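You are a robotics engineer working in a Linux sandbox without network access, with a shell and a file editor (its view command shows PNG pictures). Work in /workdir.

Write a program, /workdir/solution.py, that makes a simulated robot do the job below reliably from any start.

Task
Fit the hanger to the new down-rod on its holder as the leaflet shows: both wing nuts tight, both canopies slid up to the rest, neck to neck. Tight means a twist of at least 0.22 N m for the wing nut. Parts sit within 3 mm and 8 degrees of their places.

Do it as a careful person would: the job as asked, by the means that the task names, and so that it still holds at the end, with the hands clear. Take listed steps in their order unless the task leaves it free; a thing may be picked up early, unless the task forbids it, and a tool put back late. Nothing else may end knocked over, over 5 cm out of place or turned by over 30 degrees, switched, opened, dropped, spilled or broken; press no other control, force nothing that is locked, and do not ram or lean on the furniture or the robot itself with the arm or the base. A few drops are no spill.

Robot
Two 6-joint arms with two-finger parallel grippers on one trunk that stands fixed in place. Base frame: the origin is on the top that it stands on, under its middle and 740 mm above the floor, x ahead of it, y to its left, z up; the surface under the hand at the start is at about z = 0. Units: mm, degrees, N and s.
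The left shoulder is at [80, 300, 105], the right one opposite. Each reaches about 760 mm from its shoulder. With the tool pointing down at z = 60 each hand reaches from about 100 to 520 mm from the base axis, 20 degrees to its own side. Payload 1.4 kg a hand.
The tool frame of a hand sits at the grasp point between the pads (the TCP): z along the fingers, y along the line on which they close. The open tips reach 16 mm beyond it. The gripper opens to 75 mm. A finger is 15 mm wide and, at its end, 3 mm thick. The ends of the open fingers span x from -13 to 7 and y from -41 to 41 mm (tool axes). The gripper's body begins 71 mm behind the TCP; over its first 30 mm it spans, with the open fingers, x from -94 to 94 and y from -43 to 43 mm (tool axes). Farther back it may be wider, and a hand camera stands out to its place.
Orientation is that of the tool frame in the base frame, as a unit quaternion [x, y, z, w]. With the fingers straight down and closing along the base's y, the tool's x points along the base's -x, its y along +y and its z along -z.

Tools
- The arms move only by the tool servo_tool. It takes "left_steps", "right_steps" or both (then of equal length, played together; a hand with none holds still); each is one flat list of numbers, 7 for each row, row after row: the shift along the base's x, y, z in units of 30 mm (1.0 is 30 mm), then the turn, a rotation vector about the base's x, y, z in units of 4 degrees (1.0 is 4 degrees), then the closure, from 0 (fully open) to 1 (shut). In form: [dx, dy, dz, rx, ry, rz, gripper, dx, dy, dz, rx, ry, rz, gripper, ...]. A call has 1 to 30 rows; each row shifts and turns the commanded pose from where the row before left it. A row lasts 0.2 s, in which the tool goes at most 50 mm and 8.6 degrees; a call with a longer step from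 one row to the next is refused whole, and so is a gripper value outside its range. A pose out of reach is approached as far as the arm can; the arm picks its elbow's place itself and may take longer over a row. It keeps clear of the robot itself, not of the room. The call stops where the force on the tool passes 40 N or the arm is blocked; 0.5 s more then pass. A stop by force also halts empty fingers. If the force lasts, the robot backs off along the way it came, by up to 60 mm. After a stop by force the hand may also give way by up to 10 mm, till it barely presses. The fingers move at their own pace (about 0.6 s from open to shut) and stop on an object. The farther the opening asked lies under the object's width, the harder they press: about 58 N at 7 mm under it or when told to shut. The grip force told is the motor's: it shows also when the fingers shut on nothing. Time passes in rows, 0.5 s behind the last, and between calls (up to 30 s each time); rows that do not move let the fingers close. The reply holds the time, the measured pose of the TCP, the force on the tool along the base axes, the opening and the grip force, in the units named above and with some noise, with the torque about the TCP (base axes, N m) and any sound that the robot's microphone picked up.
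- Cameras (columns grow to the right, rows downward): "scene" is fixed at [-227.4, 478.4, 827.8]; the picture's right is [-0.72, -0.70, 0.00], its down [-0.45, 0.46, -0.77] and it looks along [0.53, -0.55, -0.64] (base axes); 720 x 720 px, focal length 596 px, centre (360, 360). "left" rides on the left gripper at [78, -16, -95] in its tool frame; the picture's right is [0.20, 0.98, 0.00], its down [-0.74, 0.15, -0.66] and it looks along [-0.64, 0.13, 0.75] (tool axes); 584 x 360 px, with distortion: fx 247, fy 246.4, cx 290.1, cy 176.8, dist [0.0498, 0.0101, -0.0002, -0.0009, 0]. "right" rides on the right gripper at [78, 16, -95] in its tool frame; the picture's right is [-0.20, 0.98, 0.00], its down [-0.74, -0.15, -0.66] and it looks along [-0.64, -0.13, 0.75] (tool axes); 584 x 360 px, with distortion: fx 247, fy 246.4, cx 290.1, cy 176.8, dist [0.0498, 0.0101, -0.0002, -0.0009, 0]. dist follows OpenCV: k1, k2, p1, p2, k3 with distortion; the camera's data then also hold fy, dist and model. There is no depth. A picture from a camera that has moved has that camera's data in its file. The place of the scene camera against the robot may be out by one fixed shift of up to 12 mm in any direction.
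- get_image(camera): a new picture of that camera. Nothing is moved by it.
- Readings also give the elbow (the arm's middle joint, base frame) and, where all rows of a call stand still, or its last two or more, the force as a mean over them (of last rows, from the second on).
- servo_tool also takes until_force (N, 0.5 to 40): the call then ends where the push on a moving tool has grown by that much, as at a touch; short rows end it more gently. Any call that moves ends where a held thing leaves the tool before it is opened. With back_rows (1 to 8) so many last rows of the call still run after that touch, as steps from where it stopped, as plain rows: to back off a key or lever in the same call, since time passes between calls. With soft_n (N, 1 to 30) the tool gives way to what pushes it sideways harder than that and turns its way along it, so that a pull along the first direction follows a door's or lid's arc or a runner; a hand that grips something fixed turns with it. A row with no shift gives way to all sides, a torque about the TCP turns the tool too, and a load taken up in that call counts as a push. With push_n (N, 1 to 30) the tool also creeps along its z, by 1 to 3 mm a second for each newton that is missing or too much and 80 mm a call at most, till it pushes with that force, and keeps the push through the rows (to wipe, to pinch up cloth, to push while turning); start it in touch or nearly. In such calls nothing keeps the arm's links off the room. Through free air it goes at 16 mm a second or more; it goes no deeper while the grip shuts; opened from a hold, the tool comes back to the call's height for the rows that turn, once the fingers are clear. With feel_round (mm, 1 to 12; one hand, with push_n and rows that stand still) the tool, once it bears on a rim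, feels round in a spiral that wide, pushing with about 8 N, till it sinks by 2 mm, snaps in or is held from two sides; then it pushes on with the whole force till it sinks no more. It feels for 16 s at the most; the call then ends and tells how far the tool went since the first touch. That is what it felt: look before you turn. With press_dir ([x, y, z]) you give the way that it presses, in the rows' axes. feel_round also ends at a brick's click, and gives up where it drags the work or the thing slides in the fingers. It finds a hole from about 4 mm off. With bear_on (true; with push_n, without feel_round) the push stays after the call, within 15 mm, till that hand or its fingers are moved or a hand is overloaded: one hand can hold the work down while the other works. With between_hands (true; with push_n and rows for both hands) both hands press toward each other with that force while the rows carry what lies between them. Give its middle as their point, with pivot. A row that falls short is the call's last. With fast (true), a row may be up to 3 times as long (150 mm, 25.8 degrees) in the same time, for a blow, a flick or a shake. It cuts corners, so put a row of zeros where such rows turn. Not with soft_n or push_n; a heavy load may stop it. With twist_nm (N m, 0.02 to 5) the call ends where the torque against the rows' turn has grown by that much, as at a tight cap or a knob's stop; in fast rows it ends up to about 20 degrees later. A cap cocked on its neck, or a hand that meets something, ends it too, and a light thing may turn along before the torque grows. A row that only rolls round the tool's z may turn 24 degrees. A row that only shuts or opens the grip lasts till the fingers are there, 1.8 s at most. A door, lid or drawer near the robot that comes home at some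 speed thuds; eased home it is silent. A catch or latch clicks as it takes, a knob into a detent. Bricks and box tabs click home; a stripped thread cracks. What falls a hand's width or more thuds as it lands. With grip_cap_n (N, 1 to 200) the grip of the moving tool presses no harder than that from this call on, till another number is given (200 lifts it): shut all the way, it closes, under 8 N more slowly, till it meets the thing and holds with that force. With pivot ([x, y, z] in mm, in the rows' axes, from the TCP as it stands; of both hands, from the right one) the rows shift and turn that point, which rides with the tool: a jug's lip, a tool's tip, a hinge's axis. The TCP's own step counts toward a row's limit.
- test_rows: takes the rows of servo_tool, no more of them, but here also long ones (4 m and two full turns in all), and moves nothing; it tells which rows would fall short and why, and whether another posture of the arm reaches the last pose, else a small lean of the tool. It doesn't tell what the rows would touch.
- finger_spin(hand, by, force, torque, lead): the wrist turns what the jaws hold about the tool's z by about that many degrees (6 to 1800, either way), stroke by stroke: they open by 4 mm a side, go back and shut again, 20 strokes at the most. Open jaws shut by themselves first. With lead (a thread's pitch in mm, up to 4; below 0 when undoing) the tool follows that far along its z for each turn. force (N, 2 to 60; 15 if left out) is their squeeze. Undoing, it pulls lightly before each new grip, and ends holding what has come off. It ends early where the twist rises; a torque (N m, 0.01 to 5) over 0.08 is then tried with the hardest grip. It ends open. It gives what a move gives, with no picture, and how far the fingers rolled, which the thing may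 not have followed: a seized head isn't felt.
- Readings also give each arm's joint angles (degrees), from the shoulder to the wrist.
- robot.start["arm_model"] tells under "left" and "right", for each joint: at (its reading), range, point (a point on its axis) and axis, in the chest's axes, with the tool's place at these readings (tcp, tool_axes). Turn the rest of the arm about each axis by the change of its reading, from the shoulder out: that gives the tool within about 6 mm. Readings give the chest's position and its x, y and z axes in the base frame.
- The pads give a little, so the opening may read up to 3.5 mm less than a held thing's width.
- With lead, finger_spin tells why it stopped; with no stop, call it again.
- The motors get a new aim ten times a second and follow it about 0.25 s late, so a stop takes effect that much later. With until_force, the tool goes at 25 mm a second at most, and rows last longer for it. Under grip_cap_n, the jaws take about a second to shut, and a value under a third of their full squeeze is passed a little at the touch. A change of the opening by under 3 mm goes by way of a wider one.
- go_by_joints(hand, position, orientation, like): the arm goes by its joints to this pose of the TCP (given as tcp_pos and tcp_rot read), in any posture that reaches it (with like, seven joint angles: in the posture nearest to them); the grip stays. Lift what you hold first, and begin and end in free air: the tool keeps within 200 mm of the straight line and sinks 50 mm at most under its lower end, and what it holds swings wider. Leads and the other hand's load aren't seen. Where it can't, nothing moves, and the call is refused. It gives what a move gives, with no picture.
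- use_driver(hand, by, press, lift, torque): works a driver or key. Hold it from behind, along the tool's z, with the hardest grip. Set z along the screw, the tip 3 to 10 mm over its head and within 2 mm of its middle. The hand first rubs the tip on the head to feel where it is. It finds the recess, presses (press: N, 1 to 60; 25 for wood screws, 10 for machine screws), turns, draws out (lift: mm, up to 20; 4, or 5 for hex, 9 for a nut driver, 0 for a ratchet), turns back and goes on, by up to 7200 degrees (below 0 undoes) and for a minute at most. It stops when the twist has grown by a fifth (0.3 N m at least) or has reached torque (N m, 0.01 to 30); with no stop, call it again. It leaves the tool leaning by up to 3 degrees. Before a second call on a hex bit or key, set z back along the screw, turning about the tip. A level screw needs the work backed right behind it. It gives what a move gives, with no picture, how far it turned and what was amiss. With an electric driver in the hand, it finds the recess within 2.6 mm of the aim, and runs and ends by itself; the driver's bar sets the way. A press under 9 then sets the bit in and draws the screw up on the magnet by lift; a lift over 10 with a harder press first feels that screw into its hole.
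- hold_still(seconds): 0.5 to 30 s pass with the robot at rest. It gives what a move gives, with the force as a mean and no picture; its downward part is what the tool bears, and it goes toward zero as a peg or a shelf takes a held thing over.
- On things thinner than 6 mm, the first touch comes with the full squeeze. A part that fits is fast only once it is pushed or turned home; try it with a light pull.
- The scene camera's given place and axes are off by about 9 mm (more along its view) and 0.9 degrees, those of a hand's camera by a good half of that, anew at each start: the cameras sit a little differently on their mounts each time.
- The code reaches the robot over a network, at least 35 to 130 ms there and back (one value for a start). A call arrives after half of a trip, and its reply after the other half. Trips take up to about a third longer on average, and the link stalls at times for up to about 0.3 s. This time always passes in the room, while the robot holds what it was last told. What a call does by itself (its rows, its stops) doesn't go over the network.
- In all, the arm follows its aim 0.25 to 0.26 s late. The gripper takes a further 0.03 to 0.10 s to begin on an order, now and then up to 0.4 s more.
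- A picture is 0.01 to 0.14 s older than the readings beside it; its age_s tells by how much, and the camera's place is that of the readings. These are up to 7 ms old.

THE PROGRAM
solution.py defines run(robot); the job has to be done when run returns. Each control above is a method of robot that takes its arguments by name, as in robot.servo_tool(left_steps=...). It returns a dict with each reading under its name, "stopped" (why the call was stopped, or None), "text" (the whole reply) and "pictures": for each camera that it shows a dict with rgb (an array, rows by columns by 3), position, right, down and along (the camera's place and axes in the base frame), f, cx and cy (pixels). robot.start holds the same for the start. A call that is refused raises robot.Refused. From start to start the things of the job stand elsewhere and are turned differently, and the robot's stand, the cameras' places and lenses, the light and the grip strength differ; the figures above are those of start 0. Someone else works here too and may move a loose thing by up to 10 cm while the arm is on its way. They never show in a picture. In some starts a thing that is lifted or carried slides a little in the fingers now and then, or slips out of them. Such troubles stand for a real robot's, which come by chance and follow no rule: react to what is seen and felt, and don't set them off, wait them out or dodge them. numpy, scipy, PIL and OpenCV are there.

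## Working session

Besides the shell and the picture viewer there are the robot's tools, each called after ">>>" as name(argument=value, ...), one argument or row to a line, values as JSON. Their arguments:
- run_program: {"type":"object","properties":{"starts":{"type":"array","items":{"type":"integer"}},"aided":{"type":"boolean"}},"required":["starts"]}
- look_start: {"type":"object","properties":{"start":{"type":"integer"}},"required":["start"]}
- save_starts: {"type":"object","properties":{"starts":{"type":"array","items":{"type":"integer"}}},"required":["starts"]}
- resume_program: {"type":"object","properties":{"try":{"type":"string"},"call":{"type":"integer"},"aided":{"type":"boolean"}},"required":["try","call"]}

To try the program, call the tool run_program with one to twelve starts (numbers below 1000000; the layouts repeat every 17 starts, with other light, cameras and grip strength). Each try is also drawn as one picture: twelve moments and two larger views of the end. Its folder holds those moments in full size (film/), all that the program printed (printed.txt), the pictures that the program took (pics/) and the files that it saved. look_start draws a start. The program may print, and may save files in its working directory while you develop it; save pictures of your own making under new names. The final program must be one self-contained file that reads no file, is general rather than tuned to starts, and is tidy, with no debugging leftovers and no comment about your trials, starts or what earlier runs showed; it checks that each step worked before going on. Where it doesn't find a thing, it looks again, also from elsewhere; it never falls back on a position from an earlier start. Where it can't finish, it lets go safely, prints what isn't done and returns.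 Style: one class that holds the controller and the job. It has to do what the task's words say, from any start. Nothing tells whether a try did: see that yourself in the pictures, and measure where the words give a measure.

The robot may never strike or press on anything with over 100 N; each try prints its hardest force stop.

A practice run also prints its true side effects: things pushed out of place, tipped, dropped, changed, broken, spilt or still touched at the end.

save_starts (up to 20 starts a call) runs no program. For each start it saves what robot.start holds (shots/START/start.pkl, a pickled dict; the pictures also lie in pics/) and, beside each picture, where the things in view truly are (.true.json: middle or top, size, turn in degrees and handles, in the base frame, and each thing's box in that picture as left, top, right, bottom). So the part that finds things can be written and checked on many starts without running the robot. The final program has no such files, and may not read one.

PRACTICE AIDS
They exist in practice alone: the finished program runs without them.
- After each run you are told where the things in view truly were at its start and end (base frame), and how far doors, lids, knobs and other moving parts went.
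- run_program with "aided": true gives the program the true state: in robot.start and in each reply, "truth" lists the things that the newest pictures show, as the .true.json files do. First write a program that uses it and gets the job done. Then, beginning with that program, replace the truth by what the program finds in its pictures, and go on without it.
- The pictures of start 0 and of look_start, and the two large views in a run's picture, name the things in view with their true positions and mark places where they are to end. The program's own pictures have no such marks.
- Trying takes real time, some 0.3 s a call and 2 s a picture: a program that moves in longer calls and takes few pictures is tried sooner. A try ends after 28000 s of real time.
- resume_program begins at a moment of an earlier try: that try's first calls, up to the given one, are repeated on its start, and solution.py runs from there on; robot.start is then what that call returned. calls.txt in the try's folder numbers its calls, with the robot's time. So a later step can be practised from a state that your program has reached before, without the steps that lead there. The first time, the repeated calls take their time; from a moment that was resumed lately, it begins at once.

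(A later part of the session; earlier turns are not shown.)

```bash
cd /workdir; cat src/d_planning.py
```

```text
# --------------------------------------------------------------------------
# Clearance and paths
# --------------------------------------------------------------------------

UPPER_ARM = block(-40, 40, -50, 50, -40, 300)


def carried(frames, balls):
    """The middles of balls that ride with frames: (frames, balls, 3)."""
    return balls[:, :3] @ frames[:, :3, :3].transpose(0, 2, 1) + frames[:, None, :3, 3]


def gaps_to(solids, points, radii, beyond=60.0):
    """For each set of balls its least distance to the solids, up to beyond."""
    gaps = np.full(len(points), beyond)
    middles = points.mean(1)
    spans = (np.linalg.norm(points - middles[:, None], axis=2) + radii).max(1)
    near = distances(solids, middles) < spans + beyond
    for solid, sets in zip(solids[:, None], near):
        if sets.any():
            found = distances(solid, points[sets].reshape(-1, 3)).reshape(-1, len(radii))
            gaps[sets] = np.minimum(gaps[sets], (found - radii).min(1))
    return gaps


def clearance(root, joints, balls, solids, spare=0.0):
    """The least gap of the arm and the tool's balls to the solids and the table; all but the fingertips keep spare."""
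    frames = link_frames(root, np.atleast_2d(joints))
    low = balls[:, 2] > -30
    arm = np.concatenate([carried(frames[:, link], link_balls) for link, link_balls in LINK_BALLS], 1)
    groups = [(carried(frames[:, 6], balls[part]), balls[part, 3]) for part in (low, ~low)]
    groups.append((arm, np.concatenate([link_balls[:, 3] for _, link_balls in LINK_BALLS])))
    gaps = [np.minimum(gaps_to(solids, points, radii), (points[..., 2] - radii).min(1))
            for points, radii in groups]
    upper_arm = np.linalg.inv(frames[:, 1]) @ frames[:, 6]
    own = gaps_to(UPPER_ARM, carried(upper_arm, balls[~low]), balls[~low, 3])
    return np.minimum(gaps[0], np.min([*gaps[1:], own], 0) - spare)


def arm_solids(frames):
    return np.concatenate([moved(UPPER_ARM, frames[1]), block(-100, 35, -50, 50, -40, 285, frames[2]),
                           block(-105, 45, -60, 60, -40, 110, frames[3]),
                           block(-100, 105, -65, 65, -200, TIP, frames[6])])


def through(postures, step=2.5):
    """Postures in small steps along straight lines in joint space."""
    path = [np.array(postures[:1])]
    for start, end in zip(postures, postures[1:]):
        count = int(np.abs((end - start) * [1, 1, 1, 0.6, 0.6, 0.35]).max() / step) + 1
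        path.append(np.linspace(start, end, count + 1)[1:])
    return np.concatenate(path)


def way_out(root, joints, balls, solids):
    """The posture a short straight way off along which the gap to everything grows most."""
    shifts = unit(lattice((-1, 0, 1), (-1, 0, 1), (0.1, 0.5, 2)))[:, None] * np.array([[8], [20], [40], [60]])
    postures = joints_for(root, all_shifted(np.tile(tool_at(root, joints), (*shifts.shape[:2], 1, 1)), shifts))
    gaps = clearance(root, postures.reshape(-1, 6), balls, solids).reshape(shifts.shape[:2])
    return postures[(gaps @ [4, 3, 2, 1] + 20 * np.minimum(joint_margin(postures).min(1), 3)).argmax(), -1]


def free_paths(root, start, goal, balls, solids, wanted, offsets):
    """Paths in joint space that keep the wanted gap, or near their ends the gap that these have; the plainest first.

    The joints' limits lie off their nominal places by the offsets.
    """
    ends = np.minimum(clearance(root, [start, goal], balls, solids) - 1, wanted)
    chance, exits = np.random.default_rng(0), []
    for attempt in range(200):
        if attempt == 7:
            exits = [way_out(root, joints, balls, solids) for joints in (start, goal)]
        first, last = exits or (start, goal)
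        if attempt < 14:
            lift = np.array([0, -4.0 * (attempt % 7), 0, 0, 0, 0])
            vias = [first + lift, last + lift]
        else:
            spread = np.array([8, 14, 14, 16, 10, 15]) * (0.5 + attempt / 130)
            vias = [first + share * (last - first) + chance.normal([0, -20, 8, 0, 0, 0], spread)
                    for share in np.sort(chance.uniform(-0.2, 1.2, 2)).clip(0, 1)]
            if attempt % 2:
                first, last = [start, goal] + chance.normal([0, -4, 1, 0, 0, 0], [1.5, 2, 2, 2, 0, 0], (2, 6))
        vias = np.clip([first, *vias, last], JOINT_LOW + offsets + 2, JOINT_HIGH + offsets - 2)
        path = through([start, *vias, goal] if attempt else [start, goal])
        places = tool_at(root, path)[:, :3, 3]
        need = np.minimum(ends[:, None] + 0.2 * np.linalg.norm(places - places[[0, -1], None], axis=2), wanted).min(0)
        need -= np.abs(need) * 0.6 * min(1, attempt // 20 / 5)
        if all((clearance(root, path[k::4], balls, solids) >= need[k::4]).all() for k in (2, 0, 1, 3) if k < len(path)):
            yield path


def between(start, end, count):
    """Poses along the straight line from start, which is left out, to end."""
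    step = difference(end, start)
    return np.array([nudged(start, step * (k + 1) / count) for k in range(count)])


# --------------------------------------------------------------------------
# Grasps
# --------------------------------------------------------------------------

# How far awkward grasps vary: in closing direction, the fingers' direction, place on the pads, lead and opening.
VARIETY = np.array([0.18, 0.18, 0.18, 0.6, 0.6, 0.6, 4, 3, 25, 5])
BARRED = 50.0


def grasps_of(kind, frame):
    """Tool poses that pinch the part where it lies, and the width of each."""
    if kind.holds:
        tools, widths = frame @ np.array([hold for hold, _ in kind.holds]), np.array([width for _, width in kind.holds])
        return tools[tools[:, 2, 2] < -0.2], widths[tools[:, 2, 2] < -0.2]
    pinches = kind.pinches[np.abs(kind.pinches[:, 3:6] @ frame[2, :3]) < 0.72]
    points, closing = apply(frame, pinches[:, :3]), pinches[:, 3:6] @ frame[:3, :3].T
    down = unit(closing * closing[:, 2:] - Z)
    tools = np.tile(np.eye(4), (len(TILTS), len(pinches), 1, 1))
    for tool, tilt in zip(tools, TILTS):
        tool[:, :3, :3] = np.stack([np.cross(closing, down), closing, down], -1) @ turn(Y, -tilt)
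        pads = {depth: pad_point(tilt, depth) for depth in set(pinches[:, 7])}
        tool[:, :3, 3] = points - np.einsum("nij,nj->ni", tool[:, :3, :3], [pads[depth] for depth in pinches[:, 7]])
    return tools.reshape(-1, 4, 4), np.tile(pinches[:, 6], len(TILTS))


def righting_of(kind, frame):
    """The turn that would lay a part flat; none for those that can be used however they lie."""
    up = np.sign(frame[2, 2]) * Z if kind.flips else Z
    return turn_of(turn_onto(frame[:3, 2], up)) * all(kind is not other for other in (CANOPY, ROD, BOLT))


def leans_left(righting, tools):
    """About how much of the righting turn a hand that grasps at these poses cannot make over the table."""
    x, y, z = (turn(righting)[2] @ tools[:, :3, :3]).T
    tilts, leans = np.degrees(np.arctan2(-x, -z)), np.degrees(np.arcsin(y.clip(-1, 1)))
    return np.minimum(np.hypot(tilts - tilts.clip(-36, 45), leans - leans.clip(-12, 12)), np.linalg.norm(righting))


def awkward_grasps(kind, frame, picks, traits):
    """Tool poses in any attitude at the picked pairs of opposite points, at the cost of being askew or shallow.

    Each comes with a lead: the direction in the tool's frame along which the hand moves in.
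    """
    pinches, values, zeros = kind.all_pinches[picks], traits * VARIETY, np.zeros(len(picks))
    across = pinches[:, 3:6] @ frame[:3, :3].T
    closing = unit(across + values[:, :3])
    aside = unit(np.cross(closing, values[:, 3:6] - Z))
    tools = np.tile(np.eye(4), (len(picks), 1, 1))
    tools[:, :3, :3] = np.stack([aside, closing, np.cross(aside, closing)], -1)
    pads = np.c_[values[:, 6] - 3, zeros, values[:, 7] + 10]
    tools[:, :3, 3] = apply(frame, pinches[:, :3]) - np.einsum("nij,nj->ni", tools[:, :3, :3], pads)
    half = np.einsum("ni,nij->nj", across, tools[:, :3, :3]) * pinches[:, 6:7] / 2
    x, _, z = np.array([pads - half, pads + half]).transpose(2, 0, 1)
    cover = np.min([TIP - z, z + 8, PAD[-1, 1] - x, 0.7 * (x - np.interp(z, PAD[:, 0], PAD[:, 2]))], (0, 1))
    skew = np.degrees(np.arccos((across * closing).sum(1).clip(-1, 1)))
    swing, wider = np.radians(values[:, 8].clip(-60, 60)), 5 * np.round(1 + values[:, 9] / 5).clip(0, 2)
    leads = np.c_[np.sin(swing), zeros, np.cos(swing)]
    costs = (skew / 14) ** 2 + np.maximum(6 - cover, 0) ** 2 / 8 + swing ** 2 + wider / 30
    costs += pinches[:, :3] ** 2 @ [1e-3, 1e-3, 0] + 3 * (1 + tools[:, 2, 2])
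    costs += np.interp(leans_left(righting_of(kind, frame), tools), (10, 35, 55, 180), (0, 2, 12, 30))
    costs[(cover < 1.5) | (skew > 27) | ((tools[:, 2, :3] * leads).sum(1) > -0.3)] = np.inf
    return Record(picks=picks, traits=traits, tools=tools, widths=pinches[:, 6], leads=leads, costs=costs,
                  openings=pinches[:, 6] + kind.slack + wider)


def shortage_costs(values, least, wanted):
    """Costs of having less than is wanted; under the least they leap, and grow on to show the way back."""
    return 3 * np.clip(1 - values / wanted, 0, 1) ** 2 + np.where(values < least, BARRED + 5 * (least - values), 0)


def passing_gaps(surface, tools, leads, opening):
    """How near the open fingers come to the part on their way in; the more of them meets it, the further under zero."""
    steps = np.stack([backed(tools, distance, leads) for distance in (0, 6, 14, 25)], 1).reshape(-1, 4, 4)
    gaps = gaps_to_surface(surface, steps, gripper_balls("left", opening)).reshape(len(tools), -1)
    return gaps.min(1) - 0.3 * np.maximum(2 - gaps, 0).sum(1)


def all_shifted(frames, shifts):
    frames = np.array(frames)
    frames[..., :3, 3] += shifts
    return frames


def backed(tools, distance, leads=Z):
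    """Tool poses drawn back along the fingers, or along another direction of their own."""
    return all_shifted(tools, -distance * np.einsum("...ij,...j->...i", tools[..., :3, :3], leads))


def visits(tools, away=None, leads=Z):
    """The stages through which a hand comes to these poses and leaves them, each with the gap wanted there."""
    lifted = all_shifted(tools, 2.5 * Z)
    last = backed(tools, 25, leads) if away is None else all_shifted(tools, away)
    return [(lifted, 2.5), (backed(lifted, 10, leads), 8), (backed(tools, 40, leads), 15), (last, 10)]


def blind_costs(kind, frame, cameras, solids):
    """Costs for cameras from which more of the part is hidden behind the solids than from the best of them."""
    near = solids[distances(solids, frame[None, :3, 3])[:, 0] < 110]
    hidden = screened(near, cameras[:, :3, 3], apply(frame, kind.surface[::200])).mean(1)
    return 8 * (hidden - hidden.min(initial=1)) ** 2


def cheapest(plans):
    return min(filter(None, plans), key=lambda plan: plan.cost, default=None)


def gaps_to_surface(surface, tools, balls):
    """The gaps of the tool's balls to the part's surface, as far as they are small: (tools, balls)."""
    tree, gaps = cKDTree(surface), np.zeros((len(tools), len(balls)))
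    for own in (balls[:, 3] < 2, balls[:, 3] >= 2):
        bound = balls[own, 3].max() + 6
        gaps[:, own] = tree.query(carried(tools, balls[own]), distance_upper_bound=bound)[0] - balls[own, 3]
    return gaps


def slides_freely(surface, shifts, solids):
    """Whether a part, shifted so, comes no nearer to the solids than it is, or than a hair."""
    dragged = np.concatenate([surface[::8] + shift for shift in shifts])
    return distances(solids, dragged).min() > min(distances(solids, surface[::8]).min(), 2) - 1


def shoves_of(kind, frame):
    """The hand's shifts that move a part, each with the fingertips' heights and the frame at which the part ends.

    A canopy on its side would roll, so it is pulled upright by the top of its rim.
    """
    if kind is CANOPY and 0.3 < frame[2, 2] < 0.8:
        way = -unit(frame[:3, 2] * [1, 1, 0])
        return [(60 * way, (57,), pose(frame[:3, 3] * [1, 1, 0] + 28 * way) @ kind.rests[0])]
    shifts = ring(circle(SHOVE, 12), 0) @ turn(Z, heading(frame[:3, 0])).T
    return [(shift, (3, 6), nearest_rest(kind, shifted(frame, shift))) for shift in shifts]


def shoving_poses(kind, frame, way, heights, opening, chance):
    """Tool poses just behind the part from which the fingertips push it along the level way.

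    Tips that are far apart stand square to the way; nearly shut ones may come from any side.
    """
    surface, balls, tools = apply(frame, kind.surface), gripper_balls("left", opening)[:2 * len(FINGER_BALLS)], []
    attitudes = lattice([0], np.arange(-45, 61, 15), (0, 180))
    if opening <= 4:
        attitudes = np.c_[chance.normal(0, 60, 600), chance.uniform((15, 0), (65, 360), (600, 2))]
    for yaw, tilt, roll in attitudes:
        axes = turn(Z, heading(way) + yaw) @ turn(Y, 180 + tilt) @ turn(Z, roll)
        tips = balls[balls[:, 2] == TIP, :3] @ axes.T
        for height in filter(lambda height: height < surface[:, 2].max() - 4, heights):
            tool = pose((*(frame[:3, 3] - tips.mean(0))[:2], height - tips[:, 2].min()), axes)
            line = all_shifted([tool] * 32, -2.5 * np.arange(32)[:, None] * way)
            near = np.flatnonzero(gaps_to_surface(surface, line, balls).min(1) < 4)
            if 0 < len(near) and near[-1] < 31:
                tools.append(line[near[-1] + 1])
    return np.reshape(tools, (-1, 4, 4))


def is_pinched(kind, grip, width):
    """Whether both pads still cover a part at this pose in the tool's frame."""
    x, y, z = apply(grip, kind.surface).T
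    covered = (z < TIP + 3) & (z > -15) & (x < PAD[-1, 1] + 2) & (x > np.interp(z, PAD[:, 0], PAD[:, 2]) - 2)
    return all((covered & (np.abs(y - side * width / 2) < 3)).any() for side in (-1, 1))
```

```bash
cd /workdir; sed -n 1,560p src/e_job.py
```

```text
# --------------------------------------------------------------------------
# The controller and the job
# --------------------------------------------------------------------------

DEAD_BAND = np.array([0.07, 0.23, 0.16, 0.42, 0.38, 0.45])
LEAST_STEP = np.array([0.02, 0.02, 0.025, 0.04, 0.05, 0.12])
STIFFNESS = np.radians([80, 80, 80, 10, 10, 10])
BASE_PLAY = 0.12
WRIST_PLAY = np.array([0, 0, 0, 0.2, 0.2, 0])
# An arm's errors: joint offsets, give under gravity, passing slack, and its foot's shift and tilt.
OFFSETS, GIVE, SLACK, FOOT = slice(0, 6), slice(6, 12), slice(12, 18), slice(18, 23)
USUAL_ERRORS = np.r_[np.zeros(6), 0, 0.035, 0.07, 0.15, 0.2, 0, np.zeros(8), -1, 0, -0.6]
ERROR_SIZES = np.r_[1.6, 1.6, 1.8, 2.8, 2.6, 2.8, 0.001, 0.015, 0.05, 0.12, 0.15, 0.1,
                    0.11, 0.07, 0.08, 0.09, 0.09, 0.12, 9, 3, 2, 0.3, 0.4]
STAND_SIZES = np.array([18.0, 18.0, 1.0])
WATCHED = slice(-6, None)
VIEW_NOISE = spread_of(0.2, 0.2, 0.2, 0.07, 0.07, 0.07)
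GRIP_DOUBT = spread_of(0.6, 0.3, 0.6, 0.8, 1.5, 1.5)
WOBBLE = spread_of(1.5, 2, 1.5, 5, 4, 5)
SLIDE = spread_of(2.5, 0.3, 2.5, 1.5, 7, 1.5)
BOLT_PLAY = np.c_[spread_of(0.25, 0.25, 0.1, 0, 0, 1), [0.3, 0, 0, 0, 0.8, 0], [0, -0.3, 0, 0.8, 0, 0]]
ROD_PLAY = np.c_[spread_of(0.3, 0.4, 0.3, 0.05, 1, 0.01), [0.8, 0, 0, 0, 0, 0.34]]
PARKED = np.array([70.0, -25, 105, 70, 0, 0])
ELBOW_RESERVE = np.array([0, 0, 8, 0, 0, 0])
DAZZLED = 0.3
TIGHT = 0.4
MOST_STROKES = 55
MOST_TRIES = 32
SHOVE = 32.0
UNSEEN = block(-380, 200, -740, 360, 0, 48)
UNDER_SHELF = block(88, 275, -349, 35, 0, 60)
WORKROOM = block(-45, 45, -420, 30, 0, 130)
OVER_WORK = block(-55, 55, -430, 40, 35, 140)
HOLDER_ROOM = block(-30, 30, -230, 30, 38, 130)
ROD_ROOM = block(-42, 42, -425, REST_END, 0, 100)
SPOTS = lattice(np.arange(-370, 211, 20), np.arange(-710, 331, 20), [14])
# Offsets for one try after another: along and across the line of sight, and for a bolt's head about its shank.
PECKS = np.array([[0, 0, 0], [0, 0, 0], [1, 0, 0], [-1, 0, 0], [0, 0.9, 10], [0, -0.9, -10], [0, 0, 20], [2, 0, 0],
                  [-2, 0, 0], [1, 1, -20], [-1, -1, 10], [1, -1, -10], [-1, 1, 30], [0, 0, 0]])


def is_on_holder(thing):
    return not (thing.hanging or thing.plan) and distances(HOLDER_ROOM, thing.frame[None, :3, 3])[0, 0] < 0


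def roll_of(rod_frame):
    return np.degrees(np.arctan2(rod_frame[2, 1], rod_frame[2, 2]))


def has_rolled(thing):
    return thing.kind is ROD and abs(wrap(roll_of(thing.frame), 180)) > 10


def is_pierced(rod_frame):
    """Whether the inner bolt sticks out of the rod's hole, so that the hole cannot be seen."""
    return distances(moved(ROD.solids, rod_frame), np.array([[0, -PITCH, BOLT_TOP - 19]])).min() < 1


def way_left(canopy, target):
    return (target.frames[0] - canopy.frame)[1, 3]


def is_home(canopy, target, tolerance=2.2):
    """Whether a canopy is at its stop. Each push aims past it, so the look of a gap then counts for less."""
    return way_left(canopy, target) < min(tolerance + 0.35 * canopy.pushes, 5)


class Trouble(Exception):
    """A step did not work as meant."""


class Missing(Trouble):
    """A part is not where it was last seen."""

    def __init__(self, thing):
        super().__init__(f"the {thing.kind.name} is not where it should be")
        self.thing = thing


# A fit or a plan that finds no answer is tried anew like any other step.
SETBACKS = (Trouble, ValueError, LookupError, ArithmeticError)


class HangerFitter:
    """All poses are kept in the bench's frame; only readings and aims are in the robot's base frame."""

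    def __init__(self, robot):
        self.robot = robot
        self.errors = np.r_[np.zeros(3), USUAL_ERRORS, USUAL_ERRORS, np.zeros(6)]
        self.sizes = np.r_[STAND_SIZES, ERROR_SIZES, ERROR_SIZES, np.zeros(6)]
        self.watched = None
        self.doubt = np.diag(self.sizes ** 2)
        self.arms = {}
        for k, hand in enumerate(HANDS):
            reading = self.reading_in(robot.start, hand)
            self.arms[hand] = Record(
                name=hand, index=3 + len(ERROR_SIZES) * k + np.arange(len(ERROR_SIZES)), aim=reading, closure=0.0,
                joints=joints_for(ROOTS[hand], reading), play=0.0, expected=reading, trimming=0.3, stops=0,
                load=None, parked=PARKED * [1 - 2 * k, 1, 1, 1, 1, 1],
                mount=inverse(reading) @ camera_of(robot.start["pictures"][hand]), blur=0.0,
                lens=lens_of(robot.start["pictures"][hand]))
        self.note(robot.start)
        self.workers = list(self.arms.values())
        self.things, self.fitted, self.chance = [], [None] * len(STEPS), np.random.default_rng(0)
        self.searching, self.last_seen, self.misses, self.upset, self.setbacks = True, None, [], False, 0

    @property
    def bolts(self):
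        return self.fitted[:2]

    @property
    def rod(self):
        return self.fitted[4]

    def is_fitted(self, thing):
        return any(thing is other for other in self.fitted)

    # ---- where the arms truly are ----

    @staticmethod
    def reading_in(reply, hand):
        return pose(reply[hand + "_tcp_pos"], Rotation.from_quat(reply[hand + "_tcp_rot"]).as_matrix())

    def note(self, reply):
        self.reply = reply
        for hand, arm in self.arms.items():
            self.note_pose(arm, self.reading_in(reply, hand))
            arm.width = reply[hand + "_gripper_width"]
            arm.force = np.array(reply[hand + "_contact_force"])

    def note_pose(self, arm, reading):
        """Take a new reading; what was known of the joints' slack fades as they move."""
        joints = joints_for(ROOTS[arm.name], reading)
        keep = np.ones(len(self.errors))
        keep[arm.index[SLACK]] = np.exp(-np.abs(joints - arm.joints).max() / 25 - np.abs(joints - arm.joints) / 8)
        self.errors *= keep
        self.doubt = self.doubt * np.outer(keep, keep) + np.diag((1 - keep ** 2) * self.sizes ** 2)
        arm.play = np.clip(arm.play + joints[0] - arm.joints[0], -BASE_PLAY, BASE_PLAY)
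        arm.joints, arm.reading = joints, reading

    def root(self, arm, errors=None):
        errors = self.errors if errors is None else errors
        foot = errors[arm.index[FOOT]]
        stand = pose((*errors[:2], 0), turn(Z, errors[2]))
        return stand @ ROOTS[arm.name] @ pose(foot[:3], turn([*foot[3:], 0]))

    def joint_errors(self, arm, joints, errors=None):
        own = (self.errors if errors is None else errors)[arm.index]
        torques = gravity_torques(joints)
        return own[OFFSETS] + own[GIVE] * torques + own[SLACK] + WRIST_PLAY * np.tanh(torques / 0.15)

    def posture(self, arm, errors=None):
        return arm.joints + self.joint_errors(arm, arm.joints, errors) - arm.play * np.eye(6)[0]

    def tool(self, arm, errors=None):
        return tool_at(self.root(arm, errors), self.posture(arm, errors))

    def picture(self, arm):
        rgb = self.robot.get_image(camera=arm.name)["pictures"][arm.name]["rgb"]
        view = Record(rgb=sharpened(rgb, arm.blur), plain=rgb, lens=arm.lens, camera=arm.mount, fields={},
                      width=arm.width, arm=arm)
        view.hidden = gripper_mask(view, np.eye(4), arm.width)
        return view

    def find_mount(self, arm, views):
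        """Where the camera sits on the gripper and how it blurs, from the fingers in views at several openings."""
        def rim(line):
            return (line.materials[:, 0] != line.materials[:, 1]) & (line.points[:, 2] > -45)

        def tips(view):
            line = outline(view, finger_mesh(view.width), np.eye(4))
            return subset(line, rim(line) & (line.points[:, 2] > -25))

        shifts, scores = lattice(*[np.arange(-15, 15.1, 1.5)] * 3), 0
        for view in views:
            view.camera = arm.mount
            line = tips(view)
            scores = scores + edge_scores(view, line.points - shifts[:, None], line.normals, 3).sum(1)
        centre = pose(arm.mount[:3, 3])
        found = fit(views, [placed(finger_mesh(view.width), inverse(centre)) for view in views], centre,
                    spread_of(4, 4, 4, 0.3, 0.3, 0.3), (5, 3, 2, 2), keep=lambda line: rim(
                        Record(materials=line.materials, points=apply(centre, line.points))),
                    errors=np.r_[-shifts[scores.argmax()] / 4, 0, 0, 0])
        arm.mount = centre @ inverse(found.frame) @ arm.mount
        for view in views:
            view.camera = arm.mount
        arm.blur = np.median(np.concatenate([[0.5], *[blurs_along(view, tips(view)) for view in views]]))
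        self.say("mount", arm.name, found.share, arm.blur, arm.mount[:3, 3])  #dev

    def camera_slopes(self, arm, point):
        """How a point that rides with the camera moves and turns with each of the errors."""
        tool, slopes = self.tool(arm), np.zeros((6, len(self.errors)))
        rider = inverse(tool) @ pose(point)
        for k in (0, 1, 2, *arm.index):
            errors = self.errors.copy()
            errors[k] += 0.01
            slopes[:, k] = difference(self.tool(arm, errors) @ rider, tool @ rider) / 0.01
        return slopes

    def unsureness(self, arm):
        """How far the tool may be from where it is thought to be."""
        slopes = self.camera_slopes(arm, self.tool(arm)[:3, 3])[:3]
        return min(1.5 * np.sqrt(np.linalg.eigvalsh(slopes @ self.doubt @ slopes.T)[-1]), 35.0)

    def absorb(self, found, slopes, spread, doubt):
        """Update the errors from a fit within the spread, whose pose depends on them by the slopes."""
        gain = doubt @ np.linalg.solve(spread, slopes).T
        self.errors = self.errors + gain @ found.errors
        self.doubt = doubt - gain @ (np.eye(6) - found.doubt) @ gain.T
        if self.watched:
            self.watched.frame = nudged(self.watched.frame, self.errors[WATCHED])
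            self.watched.spread = root_of(self.doubt[WATCHED, WATCHED])
        self.errors[WATCHED] = 0

    def place_camera(self, arm, view):
        """Set the view's camera from the readings, and improve it and the arm's errors from the bench's edges."""
        camera = view.camera = self.tool(arm) @ arm.mount
        centre = pose(camera[:3, 3])
        slopes = -self.camera_slopes(arm, camera[:3, 3])
        mesh, around = placed(BENCH_MESH, inverse(centre)), self.scenery(bench=False)
        more = np.zeros(len(self.errors))
        more[arm.index] = 0.3 * ERROR_SIZES
        best = None
        for doubt in (self.doubt, self.doubt + np.diag(more ** 2)):
            spread = root_of(slopes @ doubt @ slopes.T + VIEW_NOISE ** 2)
            found = fit_bench(view, mesh, centre, spread, around)
            needed = max(np.interp(found.loose, (1.5, 5), (0.45, 0.6)), best[0].share + 0.1 if best else 0)
            if found.share > needed and found.support > np.interp(found.loose, (1.5, 8), (20, 110)):
                best = found, slopes, spread, doubt
            if found.loose > 8 or found.share > 0.58 or found.total < 200:
                break
        view.anchored = best is not None
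        view.found = best[0] if best else found  #dev
        if best:
            self.absorb(*best)
            view.camera = nudged(camera, -best[2] @ best[0].errors)
        view.tool = view.camera @ inverse(arm.mount)
        view.fields.clear()
        return view

    def scenery(self, without=(), bench=True):
        meshes = [placed(thing.kind.mesh, thing.frame) for thing in self.things
                  if not any(thing is skipped for skipped in without)] + [BENCH_MESH] * bench
        return joined(*meshes) if meshes else None

    def look(self, arm):
        view = self.picture(arm)
        self.carry_along(arm, self.tool(arm))
        self.place_camera(arm, view)
        self.carry_along(arm, view.tool)
        return view

    @staticmethod
    def carry_along(arm, tool):
        if arm.load:
            arm.load.thing.frame = tool @ arm.load.grip

    def calibrate(self):
        """Find the cameras' true mounts from pictures of the fingers at several openings."""
        views = {hand: [] for hand in HANDS}
        for closure in (0.0, 0.5, 0.8, 1.0):
            rows = [0.0] * 6 + [closure]
            self.note(self.robot.servo_tool(left_steps=rows * 3, right_steps=rows * 3))
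            for hand, arm in self.arms.items():
                arm.closure = closure
                views[hand].append(self.picture(arm))
                views[hand][-1].hidden = None
        for hand, arm in self.arms.items():
            self.find_mount(arm, views[hand])

    # ---- moving ----

    def send(self, arm, aims, still=0, **options):
        """Play a row for each aim, then rows that stand still. False where the robot stopped short."""
        rows, last = [], arm.aim
        for aim in aims:
            step = difference(aim, last)
            count = int(max(np.linalg.norm(step[:3]) / 48, np.linalg.norm(step[3:]) / 8.4)) + 1
            rows += [np.r_[step[:3] / 30 / count, step[3:] / 4 / count, arm.closure]] * count
            last = aim
        rows += [np.r_[np.zeros(6), arm.closure]] * still
        for first in range(0, len(rows), 30):
            steps = {arm.name + "_steps": np.concatenate(rows[first:first + 30]).tolist()}
            try:
                self.note(self.robot.servo_tool(**steps, **options))
            except self.robot.Refused as refusal:
                arm.aim, arm.trimming = arm.reading, 0.6
                raise Trouble(f"a move was refused: {refusal}") from refusal
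            if self.reply["stopped"] or "out of reach" in self.reply["text"]:
                arm.aim, arm.trimming = arm.reading, 0.6
                return False
        arm.aim = last
        return True

    def follow(self, arm, postures, still=0, **options):
        """Go through true postures, each joint's aim leading by what friction and the load's weight hold it back."""
        wanted = postures - self.joint_errors(arm, postures)
        wanted = postures - self.joint_errors(arm, wanted)
        if joint_margin(wanted[-1], ELBOW_RESERVE) < min(joint_margin(arm.joints, ELBOW_RESERVE), 0) - 2.5:
            raise Trouble("a place is out of reach")
        aims, last, play, way = [], arm.joints - arm.play * np.eye(6)[0], arm.play, np.zeros(6)
        for joints in wanted:
            moving = np.abs(joints - last) > LEAST_STEP
            way, last = np.where(moving, np.sign(joints - last), way), np.where(moving, joints, last)
            play = way[0] * BASE_PLAY if way[0] else play
            aims.append(joints + way * DEAD_BAND + play * np.eye(6)[0])
        if arm.load:
            aims -= gravity_torques(postures, [(6, arm.load.thing.kind.mass, arm.load.grip[:3, 3])]) / STIFFNESS
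        arm.expected = tool_at(ROOTS[arm.name], wanted[-1] + play * np.eye(6)[0])
        arm.way = way  #dev
        aims = np.clip(aims, JOINT_LOW + 0.5 - ELBOW_RESERVE, JOINT_HIGH - 0.5)
        return self.send(arm, tool_at(ROOTS[arm.name], aims), still, **options)

    def trim(self, arm):
        """At rest in free air: rows are relative, so take a share of the miss as an error in the aim kept track of."""
< truncated lines 316-317 >
...aim = nudged(arm.aim, arm.trimming * np.clip(miss, -4, 4))
        arm.trimming = max(arm.trimming / (1 + arm.trimming), 0.18)

    def other(self, arm):
        return self.arms[HANDS[arm.name == "left"]]

    def stand(self):
        return pose((*self.errors[:2], 0), turn(Z, self.errors[2]))

    def obstacles(self, arm, without=(), planning=False):
        """All that this arm must keep off; when planning, the other arm counts as parked."""
        other = self.other(arm)
        loads = [held.load.thing for held in self.arms.values() if held.load]
        things = [moved(thing.kind.solids, thing.frame) for thing in self.things
                  if not any(thing is skipped for skipped in (*without, *loads))]
        links = link_frames(self.root(other), other.parked if planning else self.posture(other))
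        return np.concatenate([BENCH_SOLIDS, moved(ROBOT_SOLIDS, self.stand()), arm_solids(links), *things]
                              + [UNSEEN] * (self.searching and not loads))

    def balls(self, arm):
        balls = gripper_balls(arm.name, arm.width)
        if arm.load:
            own = arm.load.thing.kind.balls
            balls = np.r_[balls, np.c_[apply(arm.load.grip, own[:, :3]), own[:, 3]]]
        return balls

    def travel(self, arm, goal):
        """Go to a tool pose through free air, the slower the nearer anything is, and come to rest there.

        An arm that was stopped on its last way takes another one.
        """
        root, balls, solids = self.root(arm), self.balls(arm), self.obstacles(arm)
        end, opening = joints_for(root, goal), arm.width if arm.load else OPEN * (1 - arm.closure)
        if clearance(root, end, gripper_balls(arm.name, opening), self.obstacles(arm, self.things))[0] < 0:
            raise Trouble("there is no room for the hand")
        paths = list(islice(free_paths(root, self.posture(arm), end, balls, solids, 22 + self.unsureness(arm),
                                       self.joint_errors(arm, arm.joints)), 1 + 5 * arm.stops))
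        if not paths:
            raise Trouble("no free way")
        path = paths[-1]
        tools = tool_at(root, path)
        lengths = np.linalg.norm(np.diff(carried(tools, balls), axis=0), axis=2).max(1)
        turns = np.linalg.norm(turn_of(tools[1:, :3, :3] @ tools[:-1, :3, :3].transpose(0, 2, 1)), axis=1)
        speeds = np.clip(8 + 1.2 * clearance(root, path, balls, solids), 10, 45)
        times = np.r_[0, np.cumsum(np.maximum(lengths / speeds[1:], turns / 7.5))]
        ramp = np.linspace(0, 1, int(times[-1]) + 4)[1:]
        ramp = np.cumsum(np.minimum(np.minimum(ramp, ramp[::-1]) * len(ramp) / 3, 1))
        postures = np.stack([np.interp(ramp / ramp[-1] * times[-1], times, column) for column in path.T], 1)
        if not self.follow(arm, postures, 3):
            arm.stops += not arm.load
            raise Trouble("the arm was stopped on its way")
        arm.stops = 0
        self.trim(arm)

    def park(self, arm):
        if np.abs(self.posture(arm) - arm.parked).max() > 5:
            self.travel(arm, tool_at(self.root(arm), arm.parked))

    def glide(self, arm, goal, speed=6.0, still=0):
        """Go straight to a tool pose, by speed millimetres a row."""
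        step = difference(goal, self.tool(arm))
        count = int(max(np.linalg.norm(step[:3]), 2 * np.linalg.norm(step[3:])) / speed) + 1
        postures = joints_for(self.root(arm), between(self.tool(arm), goal, count))
        if not self.follow(arm, postures, still):
            raise Trouble("the hand was stopped")
        self.carry_along(arm, self.tool(arm))

    def hover(self, arm, goal, speed=6.0):
        """Go straight to a tool pose in free air and come to rest there."""
        self.glide(arm, goal, speed, still=3)
        self.trim(arm)

    def back_off(self, arm, shift, speed=8.0):
        """Draw the hand away by this shift or, where the arm cannot go that way, as far in an upward one."""
        outward = unit((self.tool(arm) - self.root(arm))[:3, 3] * [1, 1, 0])
        for way in (shift, Z, Z - outward, Z + outward):
            with suppress(Trouble):
                return self.hover(arm, shifted(self.tool(arm), np.linalg.norm(shift) * unit(way)), speed)
        raise Trouble("the hand cannot draw back")

    def set_jaws(self, arm, opening, still=2, **options):
        arm.closure = float(np.clip(1 - opening / OPEN, 0, 1))
        self.send(arm, [], still, **options)

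    def shut(self, arm, force):
        for _ in range(4):
            before = arm.width
            self.set_jaws(arm, 0, still=2, grip_cap_n=force)
            if abs(arm.width - before) < 0.5 or self.reply[arm.name + "_gripper_force"] > 0.5 * min(force, 50):
                break

    # ---- choosing poses and plans ----

    def reach_costs(self, arm, tools):
        """The postures for tool poses, and a cost that grows as they near the joints' limits."""
        joints = joints_for(self.root(arm), tools)
        margin = joint_margin(joints - self.joint_errors(arm, arm.joints))
        return joints, np.where(margin > 3, np.maximum(14 - margin, 0) ** 2 / 40, np.inf)

    def pose_costs(self, arm, stages, opening, solids, spare=4.0):
        """Costs for hands that pass through stages: pairs of tool poses and the gap wanted there."""
        balls = gripper_balls(arm.name, opening)
        stages = [(*self.reach_costs(arm, tools), gap) for tools, gap in stages]
        costs = np.max([cost for _, cost, _ in stages], 0)
        for joints, _, wanted in stages:
            left = np.flatnonzero(np.isfinite(costs))
            if len(left):
                unique, back = np.unique(joints[left].round(2), axis=0, return_inverse=True)
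                gaps = clearance(self.root(arm), unique, balls, solids, spare)[back.ravel()]
                costs[left] += np.where(gaps > 1.2, 3 * np.maximum(1 - gaps / wanted, 0) ** 2, np.inf)
        return costs

    def can_reach(self, arm, tool, opening, thing, give):
        """Whether the hand could still stand at this pose around the thing, if need be higher or nearer by give."""
        nearer = unit((self.root(arm) - tool)[:3, 3] * [1, 1, 0])
        joints = joints_for(self.root(arm), all_shifted([tool] * 3, give * np.array([Z, 0 * Z, 0.7 * nearer])))
        gaps = clearance(self.root(arm), joints, gripper_balls(arm.name, opening), self.obstacles(arm, [thing]))
        return ((gaps > 0.5) & (joint_margin(joints - self.joint_errors(arm, arm.joints)) > 1)).any()

    def lookouts(self, arm, points, near, far, unlike=(), steep=50, slant=0):
        """Batches of tool poses from which the camera sees one of the points, the handiest first.

        Those that look down at about the slant are preferred; those that look along a direction in unlike come last.
        """
        chance, count = self.chance, 4000
        points = np.atleast_2d(points)[chance.integers(len(np.atleast_2d(points)), size=count)]
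        towards = unit(np.c_[chance.uniform(-1, 1, (count, 2)) * np.tan(np.radians(steep)), -np.ones(count)])
        rays = unit(np.c_[chance.uniform(-0.35, 0.35, count), chance.uniform(-0.45, -0.12, count), np.ones(count)])
        frames = []
        for ahead, other in ((towards, chance.normal(size=(count, 3))), (rays, X)):
            aside = unit(np.cross(ahead, other))
            frames.append(np.stack([aside, np.cross(ahead, aside), ahead], -1))
        cameras, ranges = np.tile(np.eye(4), (count, 1, 1)), chance.uniform(near, far, count)
        cameras[:, :3, :3] = frames[0] @ frames[1].transpose(0, 2, 1)
        cameras[:, :3, 3] = points - towards * ranges[:, None]
        tools = cameras @ inverse(arm.mount)
        joints, costs = self.reach_costs(arm, tools)
        costs += self.effort(arm, joints) + (ranges - near) / 40
        costs += (6 + slant / 3) * np.abs(np.cos(np.radians(slant)) + towards[:, 2])
        for direction in unlike:
            costs += 8 * np.maximum(1 - np.degrees(np.arccos(np.clip(towards @ direction, -1, 1))) / 35, 0)
        order = np.argsort(costs)[:min(np.isfinite(costs).sum(), 600)]
        balls, solids, gap = self.balls(arm), self.obstacles(arm), 18 + self.unsureness(arm)
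        for first in range(0, len(order), 50):
            batch = order[first:first + 50]
            sight = points[batch, None] - towards[batch, None] * np.linspace(12, near, 25)[:, None]
            free = gaps_to(BENCH_SOLIDS, sight, np.linspace(1, 10, 25)) > 0
            free &= clearance(self.root(arm), joints[batch], balls, solids) > gap
            if free.any():
                yield tools[batch[free]]

    def effort(self, arm, joints):
        return np.abs((joints - self.posture(arm)) * [1, 1, 1, 0.6, 0.6, 0.4]).max(-1) / 40

    def holds_for(self, arm, thing, frame, solids):
        """The grasps of the thing lying at this frame that the arm can make: holds in its frame, widths and costs."""
        kind = thing.kind
        tools, widths = grasps_of(kind, frame)
        costs, openings = (np.degrees(np.arccos(-tools[:, 2, 2].clip(-1, 1))) / kind.tilt) ** 2, widths + kind.slack
        for opening in set(openings):
            own = openings == opening
            costs[own] += self.pose_costs(arm, visits(tools[own], 25 * Z), opening, solids)
        grasps = Record(holds=inverse(frame) @ tools, widths=widths, openings=openings,
                        leads=np.tile(Z, (len(tools), 1)), costs=costs)
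        grasps = subset(grasps, np.isfinite(costs))
        grasps.costs += blind_costs(kind, frame, backed(frame @ grasps.holds, 25) @ arm.mount, solids)
        return grasps

    def rated(self, arm, thing, grasps, solids, spare, count):
        """So many of the awkward grasps that are within reach, with costs that allow for reach and room."""
        grasps = subset(grasps, np.isfinite(grasps.costs + self.reach_costs(arm, grasps.tools)[1]))
        over_table = carried(grasps.tools, gripper_balls(arm.name, 30)[::7])[..., 2].min(1) > -2
        grasps = subset(grasps, np.flatnonzero(over_table)[:count])
        root, offsets = self.root(arm), self.joint_errors(arm, arm.joints)
        for opening in set(grasps.openings):
            own, balls = grasps.openings == opening, gripper_balls(arm.name, opening)
            tools, leads, margins = grasps.tools[own], grasps.leads[own], []
            for stage, wanted in visits(tools, leads=leads):
                joints = joints_for(root, stage)
                margins.append(joint_margin(joints - offsets))
                grasps.costs[own] += shortage_costs(clearance(root, joints, balls, solids, spare), 1.2, wanted)
            gaps = passing_gaps(apply(thing.frame, thing.kind.surface), tools, leads, opening)
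            grasps.costs[own] += shortage_costs(np.min(margins, 0), 3, 14) + shortage_costs(gaps, 2, 5)
        return grasps

    def way_free(self, arm, thing, tool, lead, solids):
        """A shift that draws the grasped thing clear, back along the lead if it can; None where it is wedged."""
        ways = unit(lattice((-1, 0, 1), (-1, 0, 1), (0.15, 0.6, 2)))
        back, balls = -tool[:3, :3] @ lead, gripper_balls(arm.name, min(2 * thing.kind.radius, 27))
        for way in (back, *ways[np.argsort(-ways @ back)]):
            shifts = np.array([[6], [14], [25], [40]]) * way
            joints, costs = self.reach_costs(arm, all_shifted([tool] * 4, shifts))
            if (np.isfinite(costs).all() and slides_freely(apply(thing.frame, thing.kind.surface), shifts, solids)
                    and (way is back or clearance(self.root(arm), joints, balls, solids).min() > 0.5)):
                return shifts[-1]
        return None

    def awkward_holds_for(self, arm, thing, solids, spare):
        """The best few grasps in any attitude with so much room to spare, got by varying good ones ever less."""
        kind, frame, chance, pairs = thing.kind, thing.frame, self.chance, len(thing.kind.all_pinches)
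        picks, traits = chance.integers(pairs, size=60000), chance.normal(size=(60000, len(VARIETY)))
        grasps = self.rated(arm, thing, awkward_grasps(kind, frame, picks, traits), solids, spare, 1500)
        for step in 0.6 * 0.75 ** np.arange(7) if len(grasps.costs) else ():
            parents = subset(grasps, chance.choice(np.argsort(grasps.costs)[:int(150 * step)], 3000))
            picks = (parents.picks + chance.choice([0, 0, 0, 0, 0, 0, -1, 1, -2, 2], 3000)) % pairs
            young = awkward_grasps(kind, frame, picks, chance.normal(parents.traits, step))
            grasps = merged(grasps, self.rated(arm, thing, young, solids, spare, 400))
        self.last = grasps  #dev
        best = (k for k in np.argsort(grasps.costs)[:min((grasps.costs < BARRED).sum(), 300):3]
                if self.way_free(arm, thing, grasps.tools[k], grasps.leads[k], solids) is not None)
        grasps.holds = inverse(frame) @ grasps.tools
        return subset(grasps, np.fromiter(islice(best, 24), int))

    def sight_costs(self, arm, marks, tools):
        """How badly marks (poses, marks, 3) are steered from these tool poses: aslant, unseen or on a long lever."""
        cameras = tools @ arm.mount
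        sights = marks - cameras[:, None, :3, 3]
        local = (marks - tools[:, None, :3, 3]) @ tools[:, :3, :3]
        seen = in_frame(arm.lens, to_pixels(arm.lens, sights @ cameras[:, :3, :3]), 30)
        seen &= (local[..., 0] > -50) | (np.abs(local[..., 1]) > 40)
        lever = np.maximum(np.linalg.norm(local - 12 * Z, axis=2) - 70, 0)
        return (6 * (1 + unit(sights)[..., 2]) + 3 * ~seen + lever / 15).mean(1)

    def plan(self, arm, thing, grasps, target, solids):
        """The best of these grasps with which the arm takes the thing to the target, or None."""
        if not target.frames:
            return None
        kind, best = thing.kind, None
        symmetries = kind.symmetries if target.any_way_round else kind.symmetries[:1]
        goals = np.concatenate([frame @ symmetries for frame in target.frames])
        for width in set(grasps.widths):
            own = subset(grasps, grasps.widths == width)
            ends = (goals[:, None] @ own.holds).reshape(-1, 4, 4)
            stages = visits(ends, -target.way * (target.entry + target.approach))
            stages += [(turned(np.eye(4), turn(Z, -angle), target.marks[0]) @ stages[0][0], 6)
                       for angle in np.arange(target.sweep, 0, -30)]
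            costs = self.pose_costs(arm, stages, width + kind.slack - 2, solids)
            if target.way is Y and width > 20:
                costs += np.where(np.isfinite(self.pose_costs(arm, [(ends, 2)], width, solids)), 0, 8)
            if target.care:
                costs += target.care * self.sight_costs(arm, target.marks[None], ends)
            costs = costs.reshape(len(goals), -1) + own.costs
            goal, hold = np.unravel_index(costs.argmin(), costs.shape)
            if costs.min() < (best.cost if best else np.inf):
```

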